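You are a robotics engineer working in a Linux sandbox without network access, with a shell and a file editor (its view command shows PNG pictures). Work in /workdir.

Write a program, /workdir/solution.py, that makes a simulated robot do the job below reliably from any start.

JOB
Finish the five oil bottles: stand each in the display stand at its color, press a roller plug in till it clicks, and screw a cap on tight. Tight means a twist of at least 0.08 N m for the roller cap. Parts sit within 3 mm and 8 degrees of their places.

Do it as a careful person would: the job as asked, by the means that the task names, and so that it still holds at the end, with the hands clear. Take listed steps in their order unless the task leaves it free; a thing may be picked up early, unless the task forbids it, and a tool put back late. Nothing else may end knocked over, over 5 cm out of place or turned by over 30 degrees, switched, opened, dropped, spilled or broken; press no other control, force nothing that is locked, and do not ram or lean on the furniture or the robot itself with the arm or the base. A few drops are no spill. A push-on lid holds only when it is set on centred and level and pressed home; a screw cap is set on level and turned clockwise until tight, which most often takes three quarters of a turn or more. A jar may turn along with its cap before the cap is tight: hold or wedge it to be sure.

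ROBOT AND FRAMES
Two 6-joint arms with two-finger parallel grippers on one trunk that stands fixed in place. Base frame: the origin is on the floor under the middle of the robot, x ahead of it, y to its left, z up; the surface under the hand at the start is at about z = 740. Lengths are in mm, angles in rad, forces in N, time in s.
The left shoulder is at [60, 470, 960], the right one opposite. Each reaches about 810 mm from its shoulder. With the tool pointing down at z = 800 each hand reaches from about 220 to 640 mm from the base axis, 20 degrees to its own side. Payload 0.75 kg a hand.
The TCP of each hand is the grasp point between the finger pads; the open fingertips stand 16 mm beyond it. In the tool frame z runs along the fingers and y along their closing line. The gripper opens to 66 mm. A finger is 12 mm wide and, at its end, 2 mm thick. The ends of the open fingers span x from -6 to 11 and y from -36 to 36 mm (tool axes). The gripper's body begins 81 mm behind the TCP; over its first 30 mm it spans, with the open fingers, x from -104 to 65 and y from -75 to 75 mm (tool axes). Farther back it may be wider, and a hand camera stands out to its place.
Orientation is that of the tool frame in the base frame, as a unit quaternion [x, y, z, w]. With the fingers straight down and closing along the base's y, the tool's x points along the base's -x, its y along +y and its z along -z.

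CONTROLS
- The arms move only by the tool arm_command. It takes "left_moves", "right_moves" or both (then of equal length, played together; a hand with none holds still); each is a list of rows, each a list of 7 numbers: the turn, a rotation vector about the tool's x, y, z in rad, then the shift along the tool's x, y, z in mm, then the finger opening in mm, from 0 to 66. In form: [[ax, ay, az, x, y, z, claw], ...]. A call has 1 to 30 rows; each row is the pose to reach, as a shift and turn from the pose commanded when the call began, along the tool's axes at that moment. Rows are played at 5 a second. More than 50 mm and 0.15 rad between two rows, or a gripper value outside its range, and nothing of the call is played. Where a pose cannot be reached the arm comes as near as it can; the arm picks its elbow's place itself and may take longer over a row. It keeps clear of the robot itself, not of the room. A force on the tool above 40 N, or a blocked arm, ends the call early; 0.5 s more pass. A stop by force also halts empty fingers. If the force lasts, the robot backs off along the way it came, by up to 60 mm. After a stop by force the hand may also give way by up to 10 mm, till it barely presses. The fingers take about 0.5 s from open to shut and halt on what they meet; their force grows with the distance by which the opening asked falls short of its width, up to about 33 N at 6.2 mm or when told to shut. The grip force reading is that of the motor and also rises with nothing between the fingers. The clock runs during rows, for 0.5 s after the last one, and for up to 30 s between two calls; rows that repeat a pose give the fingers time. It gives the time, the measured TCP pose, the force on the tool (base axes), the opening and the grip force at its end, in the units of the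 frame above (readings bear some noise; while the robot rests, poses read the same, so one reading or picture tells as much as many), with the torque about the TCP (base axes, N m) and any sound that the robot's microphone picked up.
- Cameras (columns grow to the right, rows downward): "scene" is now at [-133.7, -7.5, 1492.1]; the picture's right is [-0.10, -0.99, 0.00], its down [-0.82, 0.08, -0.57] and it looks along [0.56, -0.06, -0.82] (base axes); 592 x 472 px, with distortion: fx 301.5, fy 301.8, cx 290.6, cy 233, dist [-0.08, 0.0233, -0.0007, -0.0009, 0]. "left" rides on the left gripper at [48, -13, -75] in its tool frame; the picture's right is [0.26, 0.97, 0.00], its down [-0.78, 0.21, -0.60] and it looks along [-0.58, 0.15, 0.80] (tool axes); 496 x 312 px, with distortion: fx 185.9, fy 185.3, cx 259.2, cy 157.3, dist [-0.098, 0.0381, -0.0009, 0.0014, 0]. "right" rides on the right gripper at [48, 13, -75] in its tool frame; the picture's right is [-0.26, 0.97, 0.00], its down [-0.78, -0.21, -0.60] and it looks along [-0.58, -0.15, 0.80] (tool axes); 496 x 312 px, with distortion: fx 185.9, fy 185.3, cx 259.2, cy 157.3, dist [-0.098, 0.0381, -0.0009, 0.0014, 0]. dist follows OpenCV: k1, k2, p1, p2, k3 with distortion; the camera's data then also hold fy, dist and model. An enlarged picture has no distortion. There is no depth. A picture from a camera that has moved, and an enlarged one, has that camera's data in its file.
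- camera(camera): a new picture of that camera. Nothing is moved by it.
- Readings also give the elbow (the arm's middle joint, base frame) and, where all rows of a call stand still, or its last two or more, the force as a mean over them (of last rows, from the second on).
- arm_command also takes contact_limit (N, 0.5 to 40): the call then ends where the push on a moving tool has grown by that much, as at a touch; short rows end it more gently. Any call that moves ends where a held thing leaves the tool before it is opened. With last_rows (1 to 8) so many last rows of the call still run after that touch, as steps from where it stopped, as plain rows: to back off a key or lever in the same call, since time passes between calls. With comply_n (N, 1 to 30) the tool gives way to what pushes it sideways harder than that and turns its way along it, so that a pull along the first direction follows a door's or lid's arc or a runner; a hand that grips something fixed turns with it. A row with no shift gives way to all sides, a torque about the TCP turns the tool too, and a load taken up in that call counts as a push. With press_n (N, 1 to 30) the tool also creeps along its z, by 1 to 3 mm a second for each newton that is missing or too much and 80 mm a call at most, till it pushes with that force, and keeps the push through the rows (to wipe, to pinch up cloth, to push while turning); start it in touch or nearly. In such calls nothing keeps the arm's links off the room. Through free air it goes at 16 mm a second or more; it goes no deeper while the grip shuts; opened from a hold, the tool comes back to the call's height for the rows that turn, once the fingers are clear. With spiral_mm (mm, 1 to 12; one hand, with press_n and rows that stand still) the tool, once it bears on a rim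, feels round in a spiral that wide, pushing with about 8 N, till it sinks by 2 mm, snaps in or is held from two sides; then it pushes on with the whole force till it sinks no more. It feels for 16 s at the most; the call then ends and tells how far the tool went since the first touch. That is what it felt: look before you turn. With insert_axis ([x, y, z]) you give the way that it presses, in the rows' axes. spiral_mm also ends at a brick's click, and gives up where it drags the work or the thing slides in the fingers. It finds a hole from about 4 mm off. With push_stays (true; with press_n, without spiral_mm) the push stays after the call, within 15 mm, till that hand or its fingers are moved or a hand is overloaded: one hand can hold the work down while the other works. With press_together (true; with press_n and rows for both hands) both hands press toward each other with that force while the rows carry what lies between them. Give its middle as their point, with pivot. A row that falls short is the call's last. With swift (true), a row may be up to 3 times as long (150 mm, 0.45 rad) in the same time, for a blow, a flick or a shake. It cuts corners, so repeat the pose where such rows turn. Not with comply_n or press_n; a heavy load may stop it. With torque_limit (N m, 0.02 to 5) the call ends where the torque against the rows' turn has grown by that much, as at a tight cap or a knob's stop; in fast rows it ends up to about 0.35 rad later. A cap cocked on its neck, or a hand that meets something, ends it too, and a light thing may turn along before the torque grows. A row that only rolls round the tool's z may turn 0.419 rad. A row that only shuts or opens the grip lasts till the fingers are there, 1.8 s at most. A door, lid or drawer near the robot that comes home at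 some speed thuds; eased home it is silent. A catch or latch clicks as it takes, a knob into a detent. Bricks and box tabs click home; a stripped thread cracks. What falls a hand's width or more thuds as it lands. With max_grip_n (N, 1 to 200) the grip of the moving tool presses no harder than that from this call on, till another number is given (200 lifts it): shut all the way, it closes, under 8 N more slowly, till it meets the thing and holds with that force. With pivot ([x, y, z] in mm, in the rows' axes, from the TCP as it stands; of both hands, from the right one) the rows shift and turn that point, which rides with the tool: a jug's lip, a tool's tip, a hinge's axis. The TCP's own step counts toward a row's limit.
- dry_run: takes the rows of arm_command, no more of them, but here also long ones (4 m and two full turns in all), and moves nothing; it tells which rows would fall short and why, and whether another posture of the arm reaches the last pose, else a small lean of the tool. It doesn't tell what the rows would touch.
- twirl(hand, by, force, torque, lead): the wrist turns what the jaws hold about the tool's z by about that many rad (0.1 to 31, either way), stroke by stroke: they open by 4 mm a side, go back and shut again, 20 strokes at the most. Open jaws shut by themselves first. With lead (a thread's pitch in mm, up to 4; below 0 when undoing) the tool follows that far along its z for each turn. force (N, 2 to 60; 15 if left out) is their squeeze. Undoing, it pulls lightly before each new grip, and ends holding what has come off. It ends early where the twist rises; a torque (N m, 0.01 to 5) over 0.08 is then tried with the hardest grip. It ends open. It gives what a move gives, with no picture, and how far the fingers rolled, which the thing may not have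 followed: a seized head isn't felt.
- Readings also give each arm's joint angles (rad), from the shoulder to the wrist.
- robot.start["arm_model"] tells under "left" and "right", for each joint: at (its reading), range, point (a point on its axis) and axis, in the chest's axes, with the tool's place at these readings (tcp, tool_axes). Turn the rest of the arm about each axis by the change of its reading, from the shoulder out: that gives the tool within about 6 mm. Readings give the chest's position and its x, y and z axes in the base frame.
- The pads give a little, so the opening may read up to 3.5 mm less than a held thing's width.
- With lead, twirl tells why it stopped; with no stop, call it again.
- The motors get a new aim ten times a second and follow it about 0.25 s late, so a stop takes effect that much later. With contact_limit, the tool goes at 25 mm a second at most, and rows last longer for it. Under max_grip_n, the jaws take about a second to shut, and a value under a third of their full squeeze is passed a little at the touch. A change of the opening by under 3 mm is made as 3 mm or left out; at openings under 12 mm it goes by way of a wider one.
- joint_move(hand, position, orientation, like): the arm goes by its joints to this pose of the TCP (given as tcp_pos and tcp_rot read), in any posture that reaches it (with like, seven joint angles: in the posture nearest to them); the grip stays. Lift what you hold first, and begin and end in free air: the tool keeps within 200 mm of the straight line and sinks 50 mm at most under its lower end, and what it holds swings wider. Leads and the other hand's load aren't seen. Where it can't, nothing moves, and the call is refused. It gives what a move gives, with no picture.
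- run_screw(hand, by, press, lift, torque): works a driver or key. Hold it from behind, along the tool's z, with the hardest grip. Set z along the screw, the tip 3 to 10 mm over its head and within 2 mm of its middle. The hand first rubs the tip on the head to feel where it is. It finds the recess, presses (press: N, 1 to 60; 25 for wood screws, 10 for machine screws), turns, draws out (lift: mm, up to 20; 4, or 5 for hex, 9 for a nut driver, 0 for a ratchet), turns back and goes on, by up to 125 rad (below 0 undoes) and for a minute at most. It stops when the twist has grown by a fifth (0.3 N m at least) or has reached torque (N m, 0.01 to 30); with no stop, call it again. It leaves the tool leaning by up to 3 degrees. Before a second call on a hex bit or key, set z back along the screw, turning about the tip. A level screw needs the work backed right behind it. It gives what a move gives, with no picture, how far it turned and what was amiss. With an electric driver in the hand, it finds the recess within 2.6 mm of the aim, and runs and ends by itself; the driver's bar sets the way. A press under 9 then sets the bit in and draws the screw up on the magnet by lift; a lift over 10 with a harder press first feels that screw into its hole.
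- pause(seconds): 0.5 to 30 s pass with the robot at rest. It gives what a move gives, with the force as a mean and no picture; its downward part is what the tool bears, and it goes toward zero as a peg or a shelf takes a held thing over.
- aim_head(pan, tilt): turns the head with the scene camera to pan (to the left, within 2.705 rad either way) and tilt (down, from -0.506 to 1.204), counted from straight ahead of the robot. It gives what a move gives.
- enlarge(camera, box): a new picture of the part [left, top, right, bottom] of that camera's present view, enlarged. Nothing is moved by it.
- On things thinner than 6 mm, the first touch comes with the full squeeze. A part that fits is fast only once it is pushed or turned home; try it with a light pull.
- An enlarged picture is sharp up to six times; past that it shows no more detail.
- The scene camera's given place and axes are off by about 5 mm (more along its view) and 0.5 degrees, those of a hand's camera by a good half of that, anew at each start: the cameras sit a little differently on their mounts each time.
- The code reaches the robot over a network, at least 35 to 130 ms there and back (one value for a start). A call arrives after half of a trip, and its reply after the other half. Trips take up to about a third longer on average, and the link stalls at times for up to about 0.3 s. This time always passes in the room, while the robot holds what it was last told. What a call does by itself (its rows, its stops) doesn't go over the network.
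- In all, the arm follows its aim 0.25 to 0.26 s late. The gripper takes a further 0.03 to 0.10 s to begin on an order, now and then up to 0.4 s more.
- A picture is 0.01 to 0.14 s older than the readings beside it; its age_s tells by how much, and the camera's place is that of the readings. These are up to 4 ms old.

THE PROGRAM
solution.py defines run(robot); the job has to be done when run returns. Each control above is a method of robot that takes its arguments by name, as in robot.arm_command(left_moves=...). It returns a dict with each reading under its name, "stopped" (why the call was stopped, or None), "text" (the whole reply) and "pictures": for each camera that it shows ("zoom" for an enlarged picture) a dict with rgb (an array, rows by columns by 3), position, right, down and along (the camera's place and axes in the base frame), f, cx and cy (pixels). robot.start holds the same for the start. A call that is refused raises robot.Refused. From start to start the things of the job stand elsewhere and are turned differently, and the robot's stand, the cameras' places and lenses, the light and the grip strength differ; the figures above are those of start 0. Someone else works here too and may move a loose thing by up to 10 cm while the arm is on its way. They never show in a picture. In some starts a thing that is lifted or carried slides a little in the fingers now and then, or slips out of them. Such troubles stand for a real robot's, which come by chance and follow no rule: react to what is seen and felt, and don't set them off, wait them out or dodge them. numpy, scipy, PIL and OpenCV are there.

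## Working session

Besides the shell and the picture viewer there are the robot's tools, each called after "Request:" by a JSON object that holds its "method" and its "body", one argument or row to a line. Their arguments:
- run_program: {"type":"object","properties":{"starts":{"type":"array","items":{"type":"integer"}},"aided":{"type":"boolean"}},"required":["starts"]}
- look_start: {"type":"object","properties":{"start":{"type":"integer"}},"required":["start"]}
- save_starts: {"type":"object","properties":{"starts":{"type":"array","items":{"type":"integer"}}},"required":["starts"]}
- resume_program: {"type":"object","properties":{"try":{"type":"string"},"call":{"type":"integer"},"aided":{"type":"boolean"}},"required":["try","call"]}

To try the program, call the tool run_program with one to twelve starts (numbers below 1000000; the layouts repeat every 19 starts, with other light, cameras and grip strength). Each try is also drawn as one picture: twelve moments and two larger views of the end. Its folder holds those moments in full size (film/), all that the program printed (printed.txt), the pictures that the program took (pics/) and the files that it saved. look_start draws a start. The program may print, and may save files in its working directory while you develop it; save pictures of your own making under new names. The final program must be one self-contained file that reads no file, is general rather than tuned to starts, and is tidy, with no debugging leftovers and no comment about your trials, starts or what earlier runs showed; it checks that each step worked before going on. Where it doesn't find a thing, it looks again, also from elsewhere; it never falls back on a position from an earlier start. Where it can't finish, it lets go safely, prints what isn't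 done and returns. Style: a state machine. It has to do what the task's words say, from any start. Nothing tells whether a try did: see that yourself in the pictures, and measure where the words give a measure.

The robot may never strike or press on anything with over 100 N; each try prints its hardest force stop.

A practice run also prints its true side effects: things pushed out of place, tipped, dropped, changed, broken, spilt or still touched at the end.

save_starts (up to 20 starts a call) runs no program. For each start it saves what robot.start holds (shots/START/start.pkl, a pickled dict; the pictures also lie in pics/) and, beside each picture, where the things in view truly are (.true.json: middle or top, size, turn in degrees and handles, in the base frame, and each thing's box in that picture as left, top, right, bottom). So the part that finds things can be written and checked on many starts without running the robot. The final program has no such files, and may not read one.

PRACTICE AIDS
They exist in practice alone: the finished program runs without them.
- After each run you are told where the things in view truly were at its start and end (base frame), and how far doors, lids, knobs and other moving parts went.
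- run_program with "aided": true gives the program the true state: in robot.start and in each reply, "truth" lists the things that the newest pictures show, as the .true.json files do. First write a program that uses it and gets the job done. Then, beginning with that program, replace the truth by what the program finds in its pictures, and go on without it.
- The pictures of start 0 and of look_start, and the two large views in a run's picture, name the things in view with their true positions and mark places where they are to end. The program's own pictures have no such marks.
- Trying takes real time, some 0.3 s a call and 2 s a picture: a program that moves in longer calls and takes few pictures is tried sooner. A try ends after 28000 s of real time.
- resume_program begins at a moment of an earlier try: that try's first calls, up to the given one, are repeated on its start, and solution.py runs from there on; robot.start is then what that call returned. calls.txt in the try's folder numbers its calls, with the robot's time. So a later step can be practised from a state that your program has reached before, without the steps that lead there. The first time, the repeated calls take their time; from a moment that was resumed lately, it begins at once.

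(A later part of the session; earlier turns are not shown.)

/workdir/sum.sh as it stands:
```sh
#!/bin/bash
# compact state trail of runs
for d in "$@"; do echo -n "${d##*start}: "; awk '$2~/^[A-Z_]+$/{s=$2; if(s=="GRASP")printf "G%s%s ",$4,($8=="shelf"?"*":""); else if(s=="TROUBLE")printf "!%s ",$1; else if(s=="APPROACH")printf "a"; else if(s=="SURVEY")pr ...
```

Request:
{"method": "run_program", "body": {
  "starts": [101,102,103,105,110,115,116,117,118,119,124,129],
  "aided": true
}}

```text
start 101: the program ran to its end; ended at 1838 s after 733 calls; force stops 0; side effects: none; picture: runs/044_start101/film.png
truly, at the start (base frame, mm): lavender blend bottle middle [303.0, 108.0, 774.0], turned 14.0 degrees; mint blend bottle middle [328.0, 215.0, 774.0], turned -102.0 degrees; rose blend bottle middle [432.0, 33.0, 783.0], turned -138.0 degrees; lemon blend bottle middle [372.0, 193.0, 783.0], turned 92.0 degrees; juniper blend bottle middle [368.0, 141.0, 783.0], turned -93.0 degrees; roller plug middle [333.0, -85.0, 747.0], turned 42.0 degrees; roller cap middle [487.0, -185.0, 765.0], turned 0.0 degrees; roller plug middle [454.0, -116.0, 756.0], turned -6.0 degrees; roller cap middle [472.0, -258.0, 759.0], turned 150.0 degrees; roller plug middle [356.0, -192.0, 756.0], turned 53.0 degrees; roller cap middle [481.0, -360.0, 750.0], turned -64.0 degrees; roller plug middle [431.0, -226.0, 756.0], turned -46.0 degrees; roller cap middle [600.0, -193.0, 759.0], turned -132.0 degrees; roller plug middle [370.0, -348.0, 747.0], turned 10.0 degrees; roller cap middle [542.0, -305.0, 759.0], turned 145.0 degrees; bottling board middle [487.0, -10.0, 752.0], turned -90.0 degrees
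truly, at the end (base frame, mm): lavender blend bottle middle [529.0, 88.0, 791.0], turned 98.0 degrees; mint blend bottle middle [529.0, 41.0, 791.0], turned -65.0 degrees; rose blend bottle middle [529.0, -7.0, 791.0], turned 139.0 degrees; lemon blend bottle middle [528.0, -54.0, 791.0], turned -175.0 degrees; juniper blend bottle middle [528.0, -101.0, 791.0], turned 152.0 degrees; roller plug middle [528.0, -101.0, 830.0], turned 29.0 degrees; roller cap middle [529.0, -7.0, 829.0], turned -45.0 degrees; roller cap middle [529.0, 41.0, 829.0], turned 55.0 degrees; roller cap middle [528.0, -54.0, 829.0], turned 38.0 degrees; roller cap middle [528.0, -101.0, 829.0], turned 27.0 degrees; roller cap middle [529.0, 88.0, 829.0], turned 40.0 degrees
All five bottles stand at their colours, plugged and capped.

start 102: the program ran to its end; ended at 1705 s after 692 calls; force stops 0; side effects: none; picture: runs/044_start102/film.png
truly, at the start (base frame, mm): lavender blend bottle middle [329.0, 29.0, 783.0], turned -143.0 degrees; mint blend bottle middle [332.0, 206.0, 783.0], turned 156.0 degrees; rose blend bottle middle [308.0, -59.0, 783.0], turned -33.0 degrees; lemon blend bottle middle [259.0, 116.0, 750.0], turned 90.0 degrees; juniper blend bottle middle [367.0, 69.0, 787.0], turned 36.0 degrees; roller plug middle [311.0, -150.0, 756.0], turned -94.0 degrees; roller cap middle [406.0, -235.0, 759.0], turned 23.0 degrees; roller plug middle [308.0, -253.0, 756.0], turned -151.0 degrees; roller cap middle [390.0, -361.0, 759.0], turned 12.0 degrees; roller plug middle [352.0, -290.0, 765.0], turned 0.0 degrees; roller cap middle [391.0, -409.0, 759.0], turned -151.0 degrees; roller plug middle [329.0, -393.0, 756.0], turned -5.0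 degrees; roller cap middle [472.0, -285.0, 759.0], turned 112.0 degrees; roller plug middle [349.0, -445.0, 747.0], turned 174.0 degrees; roller cap middle [468.0, -338.0, 759.0], turned -53.0 degrees; bottling board middle [437.0, -110.0, 752.0], turned -90.0 degrees
truly, at the end (base frame, mm): lavender blend bottle middle [479.0, -26.0, 791.0], turned 162.0 degrees; mint blend bottle middle [480.0, -73.0, 791.0], turned 144.0 degrees; rose blend bottle middle [479.0, -120.0, 791.0], turned -26.0 degrees; lemon blend bottle middle [480.0, -167.0, 791.0], turned 23.0 degrees; juniper blend bottle middle [480.0, -214.0, 791.0], turned 33.0 degrees; roller cap middle [479.0, -26.0, 829.0], turned 44.0 degrees; roller cap middle [480.0, -73.0, 829.0], turned -22.0 degrees; roller cap middle [479.0, -120.0, 829.0], turned 13.0 degrees; roller cap middle [480.0, -214.0, 829.0], turned 125.0 degrees; roller cap middle [480.0, -167.0, 829.0], turned 151.0 degrees
All five bottles stand at their colours, plugged and capped.

start 103: the program ran to its end; ended at 1650 s after 683 calls; force stops 0; side effects: none; picture: runs/044_start103/film.png
truly, at the start (base frame, mm): lavender blend bottle middle [369.0, 2.0, 783.0], turned -84.0 degrees; mint blend bottle middle [373.0, 178.0, 783.0], turned -92.0 degrees; rose blend bottle middle [331.0, -23.0, 774.0], turned 147.0 degrees; lemon blend bottle middle [355.0, 114.0, 783.0], turned -4.0 degrees; juniper blend bottle middle [302.0, 77.0, 750.0], turned -90.0 degrees; roller plug middle [402.0, -200.0, 765.0], turned 0.0 degrees; roller cap middle [479.0, -262.0, 759.0], turned 154.0 degrees; roller plug middle [335.0, -239.0, 747.0], turned -7.0 degrees; roller cap middle [434.0, -326.0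, 759.0], turned -179.0 degrees; roller plug middle [402.0, -290.0, 765.0], turned 0.0 degrees; roller cap middle [493.0, -458.0, 750.0], turned 6.0 degrees; roller plug middle [356.0, -353.0, 756.0], turned -126.0 degrees; roller cap middle [557.0, -285.0, 765.0], turned 0.0 degrees; roller plug middle [318.0, -374.0, 747.0], turned -176.0 degrees; roller cap middle [517.0, -324.0, 759.0], turned -83.0 degrees; bottling board middle [487.0, -110.0, 752.0], turned -90.0 degrees
truly, at the end (base frame, mm): lavender blend bottle middle [531.0, -19.0, 791.0], turned 174.0 degrees; mint blend bottle middle [531.0, -66.0, 791.0], turned 139.0 degrees; rose blend bottle middle [531.0, -113.0, 791.0], turned -42.0 degrees; lemon blend bottle middle [531.0, -160.0, 791.0], turned -131.0 degrees; juniper blend bottle middle [531.0, -207.0, 791.0], turned 55.0 degrees; roller plug middle [531.0, -19.0, 830.0], turned 169.0 degrees; roller cap middle [531.0, -160.0, 829.0], turned 15.0 degrees; roller cap middle [531.0, -207.0, 829.0], turned 89.0 degrees; roller plug middle [531.0, -66.0, 830.0], turned -150.0 degrees; roller cap middle [531.0, -66.0, 829.0], turned 38.0 degrees; roller plug middle [531.0, -160.0, 830.0], turned 111.0 degrees; roller cap middle [531.0, -19.0, 829.0], turned -123.0 degrees; roller cap middle [531.0, -113.0, 829.0], turned -1.0 degrees
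check: the stand is not where it was
All five bottles stand at their colours, plugged and capped.

start 105: the program ran to its end; ended at 1680 s after 680 calls; force stops 0; side effects: none; picture: runs/044_start105/film.png
truly, at the start (base frame, mm): lavender blend bottle middle [367.0, 121.0, 787.0], turned 0.0 degrees; mint blend bottle middle [317.0, 354.0, 750.0], turned 176.0 degrees; rose blend bottle middle [258.0, 19.0, 750.0], turned 91.0 degrees; lemon blend bottle middle [327.0, 253.0, 783.0], turned -9.0 degrees; juniper blend bottle middle [303.0, 215.0, 783.0], turned 100.0 degrees; roller plug middle [328.0, -30.0, 756.0], turned -87.0 degrees; roller cap middle [397.0, -195.0, 759.0], turned -14.0 degrees; roller plug middle [324.0, -76.0, 756.0], turned 146.0 degrees; roller cap middle [402.0, -248.0, 759.0], turned -9.0 degrees; roller plug middle [301.0, -190.0, 756.0], turned 158.0 degrees; roller cap middle [415.0, -304.0, 759.0], turned 95.0 degrees; roller plug middle [352.0, -235.0, 765.0], turned 0.0 degrees; roller cap middle [574.0, -179.0, 759.0], turned -179.0 degrees; roller plug middle [352.0, -280.0, 765.0], turned 0.0 degrees; roller cap middle [552.0, -255.0, 759.0], turned -92.0 degrees; bottling board middle [437.0, -10.0, 752.0], turned -90.0 degrees
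truly, at the end (base frame, mm): lavender blend bottle middle [487.0, 84.0, 791.0], turned -71.0 degrees; mint blend bottle middle [486.0, 37.0, 791.0], turned -20.0 degrees; rose blend bottle middle [486.0, -10.0, 791.0], turned 113.0 degrees; lemon blend bottle middle [485.0, -58.0, 791.0], turned 139.0 degrees; juniper blend bottle middle [484.0, -105.0, 791.0], turned -57.0 degrees; roller cap middle [485.0, -58.0, 829.0], turned -21.0 degrees; roller cap middle [486.0, -10.0, 829.0], turned 32.0 degrees; roller cap middle [486.0, 37.0, 829.0], turned -13.0 degrees; roller cap middle [484.0, -105.0, 829.0], turned 42.0 degrees; roller cap middle [487.0, 84.0, 829.0], turned 27.0 degrees
All five bottles stand at their colours, plugged and capped.

start 110: the program ran to its end; ended at 1814 s after 755 calls; force stops 0; side effects: none; picture: runs/044_start110/film.png
truly, at the start (base frame, mm): lavender blend bottle middle [212.0, 99.0, 750.0], turned -89.0 degrees; mint blend bottle middle [293.0, 289.0, 774.0], turned -57.0 degrees; rose blend bottle middle [235.0, 41.0, 774.0], turned -175.0 degrees; lemon blend bottle middle [212.0, 192.0, 750.0], turned 94.0 degrees; juniper blend bottle middle [317.0, 119.0, 787.0], turned 36.0 degrees; roller cap middle [360.0, -205.0, 759.0], turned 23.0 degrees; roller plug middle [264.0, -206.0, 756.0], turned 144.0 degrees; roller cap middle [387.0, -285.0, 765.0], turned 0.0 degrees; roller plug middle [302.0, -240.0, 765.0], turned 0.0 degrees; roller cap middle [405.0, -346.0, 759.0], turned -31.0 degrees; roller plug middle [302.0, -285.0, 765.0], turned 0.0 degrees; roller cap middle [497.0, -177.0, 759.0], turned 86.0 degrees; roller plug middle [344.0, -324.0, 756.0], turned -2.0 degrees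; roller cap middle [452.0, -266.0, 759.0], turned -175.0 degrees; display stand middle [432.0, -60.0, 763.0], turned -90.0 degrees; bottling board middle [387.0, -60.0, 752.0], turned -90.0 degrees
truly, at the end (base frame, mm): lavender blend bottle middle [435.0, 35.0, 791.0], turned 76.0 degrees; mint blend bottle middle [435.0, -13.0, 791.0], turned -106.0 degrees; rose blend bottle middle [434.0, -60.0, 791.0], turned -52.0 degrees; lemon blend bottle middle [433.0, -107.0, 791.0], turned -133.0 degrees; juniper blend bottle middle [433.0, -154.0, 791.0], turned -81.0 degrees; roller cap middle [435.0, 35.0, 829.0], turned 37.0 degrees; roller cap middle [435.0, -13.0, 829.0], turned -149.0 degrees; roller cap middle [434.0, -60.0, 829.0], turned 41.0 degrees; roller cap middle [433.0, -107.0, 829.0], turned 55.0 degrees; roller cap middle [433.0, -154.0, 829.0], turned 51.0 degrees
All five bottles stand at their colours, plugged and capped.

start 115: the program ran to its end; ended at 2102 s after 792 calls; force stops 0; side effects: none; picture: runs/044_start115/film.png
truly, at the start (base frame, mm): lavender blend bottle middle [308.0, 154.0, 783.0], turned 16.0 degrees; mint blend bottle middle [405.0, 263.0, 783.0], turned 121.0 degrees; rose blend bottle middle [380.0, 6.0, 783.0], turned -163.0 degrees; lemon blend bottle middle [331.0, 240.0, 783.0], turned -94.0 degrees; juniper blend bottle middle [410.0, 189.0, 783.0], turned 103.0 degrees; roller plug middle [370.0, -64.0, 756.0], turned -65.0 degrees; roller cap middle [426.0, -158.0, 759.0], turned -6.0 degrees; roller plug middle [397.0, -116.0, 756.0], turned -97.0 degrees; roller cap middle [437.0, -235.0, 765.0], turned 0.0 degrees; roller plug middle [327.0, -191.0, 756.0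], turned -21.0 degrees; roller cap middle [437.0, -285.0, 765.0], turned 0.0 degrees; roller plug middle [406.0, -210.0, 756.0], turned 88.0 degrees; roller cap middle [529.0, -192.0, 759.0], turned -27.0 degrees; roller plug middle [352.0, -345.0, 747.0], turned -125.0 degrees; roller cap middle [594.0, -251.0, 750.0], turned 88.0 degrees; display stand middle [482.0, -10.0, 763.0], turned -90.0 degrees
truly, at the end (base frame, mm): lavender blend bottle middle [484.0, 83.0, 791.0], turned -58.0 degrees; mint blend bottle middle [483.0, 37.0, 791.0], turned 115.0 degrees; rose blend bottle middle [483.0, -11.0, 791.0], turned 45.0 degrees; lemon blend bottle middle [482.0, -58.0, 791.0], turned -18.0 degrees; juniper blend bottle middle [482.0, -105.0, 791.0], turned 26.0 degrees; roller cap middle [483.0, 37.0, 829.0], turned 6.0 degrees; roller cap middle [483.0, -11.0, 829.0], turned -123.0 degrees; roller cap middle [482.0, -58.0, 829.0], turned -52.0 degrees; roller cap middle [482.0, -105.0, 829.0], turned 70.0 degrees; roller cap middle [484.0, 83.0, 829.0], turned 44.0 degrees
grasp: the right arm stopped in row 3 (right hand): the held thing left the tool; the commanded pose is now the measured one
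grasp: the right arm stopped in row 4 (right hand): the held thing left the tool; the commanded pose is now the measured one
All five bottles stand at their colours, plugged and capped.

start 116: the program ran to its end; ended at 2007 s after 823 calls; force stops 0; side effects: none; picture: runs/044_start116/film.png
truly, at the start (base frame, mm): lavender blend bottle middle [348.0, 19.0, 783.0], turned 5.0 degrees; mint blend bottle middle [230.0, 207.0, 774.0], turned -147.0 degrees; rose blend bottle middle [269.0, -32.0, 783.0], turned 52.0 degrees; lemon blend bottle middle [212.0, 155.0, 750.0], turned 82.0 degrees; juniper blend bottle middle [235.0, 93.0, 774.0], turned 151.0 degrees; roller plug middle [309.0, -163.0, 756.0], turned 20.0 degrees; roller cap middle [366.0, -227.0, 759.0], turned 8.0 degrees; roller plug middle [333.0, -230.0, 756.0], turned -76.0 degrees; roller cap middle [412.0, -348.0, 759.0], turned -77.0 degrees; roller plug middle [253.0, -315.0, 756.0], turned -39.0 degrees; roller cap middle [387.0, -385.0, 765.0], turned 0.0 degrees; roller cap middle [462.0, -263.0, 759.0], turned 123.0 degrees; roller plug middle [253.0, -409.0, 756.0], turned -5.0 degrees; roller cap middle [457.0, -335.0, 765.0], turned 0.0 degrees; display stand middle [432.0, -110.0, 763.0], turned -90.0 degrees; bottling board middle [387.0, -110.0, 752.0], turned -90.0 degrees
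truly, at the end (base frame, mm): lavender blend bottle middle [439.0, -22.0, 791.0], turned -176.0 degrees; mint blend bottle middle [438.0, -69.0, 791.0], turned -14.0 degrees; rose blend bottle middle [438.0, -116.0, 791.0], turned -172.0 degrees; lemon blend bottle middle [437.0, -163.0, 791.0], turned -20.0 degrees; juniper blend bottle middle [437.0, -210.0, 791.0], turned 64.0 degrees; roller cap middle [438.0, -116.0, 829.0], turned 46.0 degrees; roller cap middle [437.0, -163.0, 829.0], turned 58.0 degrees; roller cap middle [439.0, -22.0, 829.0], turned -125.0 degrees; roller cap middle [437.0, -210.0, 829.0], turned 122.0 degrees; roller cap middle [438.0, -69.0, 829.0], turned -113.0 degrees
All five bottles stand at their colours, plugged and capped.

start 117: the program ran to its end; ended at 1804 s after 711 calls; force stops 0; side effects: none; picture: runs/044_start117/film.png
truly, at the start (base frame, mm): lavender blend bottle middle [265.0, 96.0, 783.0], turned 128.0 degrees; mint blend bottle middle [321.0, 305.0, 774.0], turned -165.0 degrees; rose blend bottle middle [251.0, 17.0, 783.0], turned 2.0 degrees; lemon blend bottle middle [273.0, 150.0, 783.0], turned 38.0 degrees; juniper blend bottle middle [317.0, 119.0, 787.0], turned 36.0 degrees; roller plug middle [340.0, -135.0, 756.0], turned 173.0 degrees; roller cap middle [366.0, -221.0, 759.0], turned 177.0 degrees; roller plug middle [271.0, -178.0, 756.0], turned -36.0 degrees; roller cap middle [387.0, -285.0, 765.0], turned 0.0 degrees; roller plug middle [302.0, -240.0, 765.0], turned 0.0 degrees; roller cap middle [374.0, -322.0, 759.0], turned 22.0 degrees; roller cap middle [455.0, -221.0, 759.0], turned -177.0 degrees; roller plug middle [302.0, -330.0, 765.0],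 turned 0.0 degrees; roller cap middle [511.0, -277.0, 759.0], turned -30.0 degrees; bottling board middle [387.0, -60.0, 752.0], turned -90.0 degrees; display stand middle [432.0, -60.0, 763.0], turned -90.0 degrees
truly, at the end (base frame, mm): lavender blend bottle middle [435.0, 36.0, 791.0], turned 165.0 degrees; mint blend bottle middle [432.0, -11.0, 791.0], turned -67.0 degrees; rose blend bottle middle [429.0, -58.0, 791.0], turned 107.0 degrees; lemon blend bottle middle [426.0, -104.0, 791.0], turned -76.0 degrees; juniper blend bottle middle [424.0, -151.0, 791.0], turned -88.0 degrees; roller cap middle [424.0, -151.0, 829.0], turned 51.0 degrees; roller plug middle [426.0, -104.0, 830.0], turned 23.0 degrees; roller cap middle [432.0, -11.0, 829.0], turned -176.0 degrees; roller cap middle [435.0, 36.0, 829.0], turned -20.0 degrees; roller plug middle [424.0, -151.0, 830.0], turned 115.0 degrees; roller cap middle [426.0, -104.0, 829.0], turned 48.0 degrees; roller cap middle [429.0, -58.0, 829.0], turned 50.0 degrees
check: the stand is not where it was
All five bottles stand at their colours, plugged and capped.

start 118: the program ran to its end; ended at 2028 s after 881 calls; force stops 0; side effects: none; picture: runs/044_start118/film.png
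truly, at the start (base frame, mm): lavender blend bottle middle [228.0, 36.0, 783.0], turned -177.0 degrees; mint blend bottle middle [253.0, 245.0, 750.0], turned -179.0 degrees; rose blend bottle middle [235.0, -29.0, 783.0], turned -35.0 degrees; lemon blend bottle middle [312.0, 117.0, 783.0], turned 106.0 degrees; juniper blend bottle middle [200.0, 100.0, 783.0], turned 15.0 degrees; roller plug middle [224.0, -180.0, 756.0], turned -18.0 degrees; roller cap middle [337.0, -285.0, 765.0], turned 0.0 degrees; roller plug middle [313.0, -239.0, 756.0], turned 88.0 degrees; roller cap middle [337.0, -335.0, 765.0], turned 0.0 degrees; roller plug middle [252.0, -290.0, 765.0], turned 0.0 degrees; roller cap middle [337.0, -385.0, 765.0], turned 0.0 degrees; roller plug middle [287.0, -367.0, 756.0], turned -146.0 degrees; roller cap middle [450.0, -250.0, 759.0], turned 155.0 degrees; roller plug middle [242.0, -462.0, 747.0], turned 8.0 degrees; roller cap middle [494.0, -333.0, 751.0], turned 86.0 degrees; display stand middle [382.0, -110.0, 763.0], turned -90.0 degrees
truly, at the end (base frame, mm): lavender blend bottle middle [387.0, -25.0, 791.0], turned -2.0 degrees; mint blend bottle middle [386.0, -72.0, 791.0], turned 6.0 degrees; rose blend bottle middle [385.0, -118.0, 791.0], turned 155.0 degrees; lemon blend bottle middle [384.0, -166.0, 791.0], turned 25.0 degrees; juniper blend bottle middle [383.0, -213.0, 791.0], turned -131.0 degrees; roller cap middle [386.0, -72.0, 829.0], turned -19.0 degrees; roller cap middle [385.0, -118.0, 829.0], turned -8.0 degrees; roller cap middle [387.0, -25.0, 829.0], turned 174.0 degrees; roller cap middle [384.0, -166.0, 829.0], turned 148.0 degrees; roller cap middle [383.0, -213.0, 829.0], turned 148.0 degrees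; blue face towel middle [667.0, -537.0, 760.0], its own corners [[647.0, -439.0, 766.0], [734.0, -463.0, 743.0], [699.0, -480.0, 753.0], [529.0, -601.0, 743.0]], 27% lying open
All five bottles stand at their colours, plugged and capped.

start 119: the program ran to its end; ended at 1878 s after 776 calls; force stops 0; side effects: none; picture: runs/044_start119/film.png
truly, at the start (base frame, mm): lavender blend bottle middle [219.0, 2.0, 774.0], turned -140.0 degrees; mint blend bottle middle [318.0, 179.0, 774.0], turned 138.0 degrees; rose blend bottle middle [286.0, -127.0, 783.0], turned 116.0 degrees; lemon blend bottle middle [230.0, 80.0, 774.0], turned 90.0 degrees; juniper blend bottle middle [269.0, 27.0, 783.0], turned -121.0 degrees; roller plug middle [279.0, -216.0, 756.0], turned -81.0 degrees; roller cap middle [342.0, -344.0, 759.0], turned 134.0 degrees; roller plug middle [229.0, -235.0, 747.0], turned 174.0 degrees; roller cap middle [348.0, -399.0, 759.0], turned -72.0 degrees; roller cap middle [363.0, -445.0, 759.0], turned -56.0 degrees; roller plug middle [266.0, -365.0, 756.0], turned 135.0 degrees; roller cap middle [427.0, -330.0, 759.0], turned -22.0 degrees; roller plug middle [268.0, -464.0, 756.0], turned -35.0 degrees; roller cap middle [517.0, -368.0, 759.0], turned 155.0 degrees; bottling board middle [387.0, -160.0, 752.0], turned -90.0 degrees; display stand middle [432.0, -160.0, 763.0], turned -90.0 degrees
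truly, at the end (base frame, mm): lavender blend bottle middle [429.0, -76.0, 791.0], turned -22.0 degrees; mint blend bottle middle [428.0, -123.0, 791.0], turned -135.0 degrees; rose blend bottle middle [428.0, -170.0, 791.0], turned -178.0 degrees; lemon blend bottle middle [427.0, -217.0, 791.0], turned -24.0 degrees; juniper blend bottle middle [426.0, -265.0, 791.0], turned 124.0 degrees; roller plug middle [428.0, -123.0, 830.0], turned -71.0 degrees; roller cap middle [427.0, -217.0, 829.0], turned 114.0 degrees; roller cap middle [426.0, -265.0, 829.0], turned 125.0 degrees; roller cap middle [428.0, -123.0, 829.0], turned 17.0 degrees; roller plug middle [429.0, -76.0, 830.0], turned 75.0 degrees; roller cap middle [429.0, -76.0, 829.0], turned 32.0 degrees; roller plug middle [428.0, -170.0, 830.0], turned 125.0 degrees; roller cap middle [428.0, -170.0, 829.0], turned 6.0 degrees; display stand middle [420.0, -170.0, 763.0], turned -91.0 degrees; bottling board middle [387.0, -160.0, 752.0], turned -90.0 degrees
All five bottles stand at their colours, plugged and capped.

start 124: the program ran to its end; ended at 1816 s after 732 calls; force stops 0; side effects: none; picture: runs/044_start124/film.png
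truly, at the start (base frame, mm): lavender blend bottle middle [367.0, 121.0, 787.0], turned 0.0 degrees; mint blend bottle middle [317.0, 354.0, 750.0], turned 176.0 degrees; rose blend bottle middle [258.0, 19.0, 750.0], turned 91.0 degrees; lemon blend bottle middle [327.0, 253.0, 783.0], turned -9.0 degrees; juniper blend bottle middle [303.0, 215.0, 783.0], turned 100.0 degrees; roller plug middle [328.0, -30.0, 756.0], turned -87.0 degrees; roller cap middle [397.0, -195.0, 759.0], turned -14.0 degrees; roller plug middle [324.0, -76.0, 756.0], turned 146.0 degrees; roller cap middle [402.0, -248.0, 759.0], turned -9.0 degrees; roller plug middle [301.0, -190.0, 756.0], turned 158.0 degrees; roller cap middle [415.0, -304.0, 759.0], turned 95.0 degrees; roller plug middle [352.0, -235.0, 765.0], turned 0.0 degrees; roller cap middle [574.0, -179.0, 759.0], turned -179.0 degrees; roller plug middle [352.0, -280.0, 765.0], turned 0.0 degrees; roller cap middle [552.0, -255.0, 759.0], turned -92.0 degrees; bottling board middle [437.0, -10.0, 752.0], turned -90.0 degrees
truly, at the end (base frame, mm): lavender blend bottle middle [484.0, 80.0, 791.0], turned 41.0 degrees; mint blend bottle middle [484.0, 33.0, 791.0], turned -178.0 degrees; rose blend bottle middle [484.0, -14.0, 791.0], turned -176.0 degrees; lemon blend bottle middle [483.0, -61.0, 791.0], turned 135.0 degrees; juniper blend bottle middle [482.0, -108.0, 791.0], turned -68.0 degrees; roller cap middle [484.0, 80.0, 829.0], turned 44.0 degrees; roller cap middle [484.0, -14.0, 829.0], turned 24.0 degrees; roller cap middle [484.0, 33.0, 829.0], turned 0.0 degrees; roller cap middle [482.0, -108.0, 829.0], turned 33.0 degrees; roller cap middle [483.0, -61.0, 829.0], turned -18.0 degrees
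All five bottles stand at their colours, plugged and capped.

start 129: the program ran to its end; ended at 1857 s after 780 calls; force stops 0; side effects: none; picture: runs/044_start129/film.png
truly, at the start (base frame, mm): lavender blend bottle middle [212.0, 99.0, 750.0], turned -89.0 degrees; mint blend bottle middle [293.0, 289.0, 774.0], turned -57.0 degrees; rose blend bottle middle [235.0, 41.0, 774.0], turned -175.0 degrees; lemon blend bottle middle [212.0, 192.0, 750.0], turned 94.0 degrees; juniper blend bottle middle [317.0, 119.0, 787.0], turned 36.0 degrees; roller cap middle [360.0, -205.0, 759.0], turned 23.0 degrees; roller plug middle [264.0, -206.0, 756.0], turned 144.0 degrees; roller cap middle [387.0, -285.0, 765.0], turned 0.0 degrees; roller plug middle [302.0, -240.0, 765.0], turned 0.0 degrees; roller cap middle [405.0, -346.0, 759.0], turned -31.0 degrees; roller plug middle [302.0, -285.0, 765.0], turned 0.0 degrees; roller cap middle [497.0, -177.0, 759.0], turned 86.0 degrees; roller plug middle [344.0, -324.0, 756.0], turned -2.0 degrees; roller cap middle [452.0, -266.0, 759.0], turned -175.0 degrees; display stand middle [432.0, -60.0, 763.0], turned -90.0 degrees; bottling board middle [387.0, -60.0, 752.0], turned -90.0 degrees
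truly, at the end (base frame, mm): lavender blend bottle middle [432.0, 31.0, 791.0], turned 51.0 degrees; mint blend bottle middle [433.0, -17.0, 791.0], turned -96.0 degrees; rose blend bottle middle [432.0, -64.0, 791.0], turned -47.0 degrees; lemon blend bottle middle [432.0, -111.0, 791.0], turned -131.0 degrees; juniper blend bottle middle [432.0, -158.0, 791.0], turned -110.0 degrees; roller cap middle [432.0, 31.0, 829.0], turned 52.0 degrees; roller cap middle [433.0, -17.0, 829.0], turned -19.0 degrees; roller cap middle [432.0, -64.0, 829.0], turned 49.0 degrees; roller cap middle [432.0, -158.0, 829.0], turned 25.0 degrees; roller cap middle [432.0, -111.0, 829.0], turned 59.0 degrees
All five bottles stand at their colours, plugged and capped.
```

```bash
cd /workdir; ./sum.sh runs/044_start*; python3 dev/t_stat.py runs/044_start* | head -15
```

```text
101: SV aGb2 aGb3 aGb1 aGb4 aGb0 aGp aGp aGp aGp* aGp aGp* aGp aGc sst aGc* aGc sst aGc* aGc sst aGc* aGc sst aGc* aGc sst R  733 END [5, 5, 5, 5, 5] t1837 cpu 185
102: SV aGb4 aGb3 aGb2 aGb0 aGb1* aGb1 aGp aGp aGp* aGp aGp* aGp aGp* aGp aGc sst aGc sst aGc sst aGc sst aGc sst R  692 END [5, 5, 5, 5, 5] t1705 cpu 169
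103: SV aGb4 aGb3 aGb2 aGb1 aGb0* aGb0 aGp aGp aGp aGp aGp* aGp aGc sst aGc sst !465 SV aGc sst aGc* aGc sst aGc* aGc sst R  683 END [5, 5, 5, 5, 5] t1650 cpu 183
105: SV aGb3 aGb1 aGb4 aGb0 aGb2* aGb2 aaGb2 aaGb2 aGp aGp aGp aGp* aGp aGp aGc sst aGc sst aGc sst aGc sst aGc* aGc sst R  680 END [5, 5, 5, 5, 5] t1680 cpu 179
110: SV aGb3 aGb2 aGb0 aGb4* aGb4 aaGb4 aGb1* aGb1 aGp aGp aGp aGp* aGp aGp* aGp aGc sst aGc sst aGc sst aGc* aGc sst aGc* aGc sst R  755 END [5, 5, 5, 5, 5] t1814 cpu 196
115: SV aGb2 aGb3 aGb1 aGb4 aGb0 aGp* !195 SV aGp aGp* aGp aGp aGp* aGp aGp* !374 SV aaaaaaGp* aaGp* aaGp* aGp aGc sst aGc sst aGc sst aGc sst aGc* aGc sst R  792 END [5, 5, 5, 5, 5] t2101 cpu 321
116: SV aGb4 aGb3 aGb2 aGb0 aGb1* aGb1 aGp* aGp aGp* aGp PH PH aGp* aGp aGp* aGp aGp* aGp PH aGc sst aGc sst aGc sst aGc* aGc sst aGc* aGc sst R  823 END [5, 5, 5, 5, 5] t2007 cpu 213
117: SV aGb3 aGb4 aGb2 aGb1 aGb0 aGp aGp aGp aGp* aGp aGp* aGp aaGp* aGp aGc sst !424 SV aGc sst aGc sst aGc* aGc sst aGc* aGc sst R  711 END [5, 5, 5, 5, 5] t1803 cpu 222
118: SV aGb4 aGb2 aGb1 SV aGb3 SV SEARCH aGb0* aGb0 aGp aGp* aGp aGp* aGp aGp* aaGp PH aGp* aaGp* aGp PH aGc sst aGc sst aGc sst aGc sst aGc* aGc sst R  881 END [5, 5, 5, 5, 5] t2027 cpu 291
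119: SV aGb3 aGb2 aGb1 aGb0 aGb4 aGp* aGp aGp* aGp aGp* aGp PH aGp* aGp aGp* aGp aGc sst aGc sst aGc sst aGc* aGc sst aGc* aGc sst st R  776 END [5, 5, 5, 5, 5] t1878 cpu 201
124: SV aGb3 aaGb1 aGb4 aGb0 aGb2* aGb2 aaGb2 aGb3* aGb3 aGp aGp aGp aGp* aGp aaGp* aGp aGc sst aGc sst aGc sst aGc sst aGc* aGc sst R  732 END [5, 5, 5, 5, 5] t1816 cpu 205
129: SV aGb3 aGb2 aGb0 aGb4* aGb4 aaGb4 aGb1* aGb1 aGp aGp PH aGp aGp* aGp PH aGp* aGp aGc sst aGc sst aGc sst aGc* aGc sst aGc* aGc sst R  780 END [5, 5, 5, 5, 5] t1857 cpu 204
runs/044_start101 rel [0, 0, -1, 1, 0] IT6 IT6 IT5 IT4 IT5
runs/044_start102 rel [0, -1, 0, 1, 0] IT7 IT4 IT4 IT4 IT6
runs/044_start103 rel [1, 0, 0, 1, 0] IT3 IT4 IT4 IF4 IT7 IT6
runs/044_start105 rel [-1, 1, 0, -1, 0] IT6 IT4 IT6 IT5 IT3
runs/044_start110 rel [-1, 0, 0, 0, 0] IT4 IT6 IT4 IT5 IT5
runs/044_start115 rel [-1, 0, -1, 1, 0] IT5 IT7 IT4 IT5 IT3
runs/044_start116 rel [1, 0, 1, 0, -1] IT6 IF7 PF8 PT4 IT5 IT4 IF4 PT7
runs/044_start117 rel [0, 0, 0, -1, 0] IT3 IT6 IT6 IT6 IT5
runs/044_start118 rel [1, 1, 0, 0, 0] IT7 IT7 IF4 IF4 IT5 IF4 IF4 IF4 IF4 IF7 PT4 IF4 IF7 PT5
runs/044_start119 rel [0, -1, 0, 0, 0] IT4 IT7 IF7 PT5 IT4 IT6
runs/044_start124 rel [0, 0, -1, 0, 1] IT7 IT4 IT4 IT6 IT7
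runs/044_start129 rel [0, 0, 0, 0, 1] IT6 IF7 PT7 IT7 IF7 PT5 IT6
b [(1, 56), (2, 3), (3, 1)]
p [(1, 51), (10, 5), (11, 1), (20, 1), (21, 1), (50, 1)]
c [(1, 60)]
```

```bash
cd /workdir && ls && wc -l src/*.py && cat sum.sh tr.sh build.sh
```

```text
__pycache__
build.sh
build_exp.sh
dev
dump.py
mont.py
old
pics
runs
shots
show.sh
solution.py
src
start0
sum.sh
tp.sh
tr.sh
  114 src/10_base.py
   69 src/20_kin.py
  133 src/30_view.py
  178 src/40_board.py
  144 src/45_things.py
  182 src/47_find.py
  157 src/48_world.py
  347 src/50_arm.py
  143 src/60_plan.py
  411 src/70_job.py
 1878 total
#!/bin/bash
# compact state trail of runs
for d in "$@"; do echo -n "${d##*start}: "; awk '$2~/^[A-Z_]+$/{s=$2; if(s=="GRASP")printf "G%s%s ",$4,($8=="shelf"?"*":""); else if(s=="TROUBLE")printf "!%s ",$1; else if(s=="APPROACH")printf "a"; else if(s=="SURVEY")printf "SV "; else if(s=="SEARCH")printf "SEARCH "; else if(s=="SCREW")printf "s"; else if(s=="TIGHTEN")printf "t "; else if(s=="PRESS_HOME")printf "PH ";else if(s=="REVIEW")printf "R "; else if(s=="END")printf "%s",$0}' $d/out.txt; echo; done
#!/bin/bash
# tr.sh run_start pattern nth before after
f=/workdir/runs/${1/_/_start}/out.txt; grep -v "! stops so far: [0-9]*, the hardest at [0-9]* N$" $f > /tmp/o.txt
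n=$(grep -n "$2" /tmp/o.txt | sed -n "${3:-1}p" | cut -d: -f1); a=$((n-${4:-10})); [ $a -lt 1 ] && a=1
sed -n "$a,$((n+${5:-3}))p" /tmp/o.txt | sed 's/  */ /g' | cut -c1-${6:-190}
#!/bin/bash
# build.sh [final | "python line appended to the traced build"]
cd /workdir
if [ "$1" = final ]; then cat src/*.py > solution.py; else cat src/*.py dev/trace.py > solution.py; echo "$1" >> solution.py; fi
python3 -m py_compile solution.py && wc -l solution.py
```

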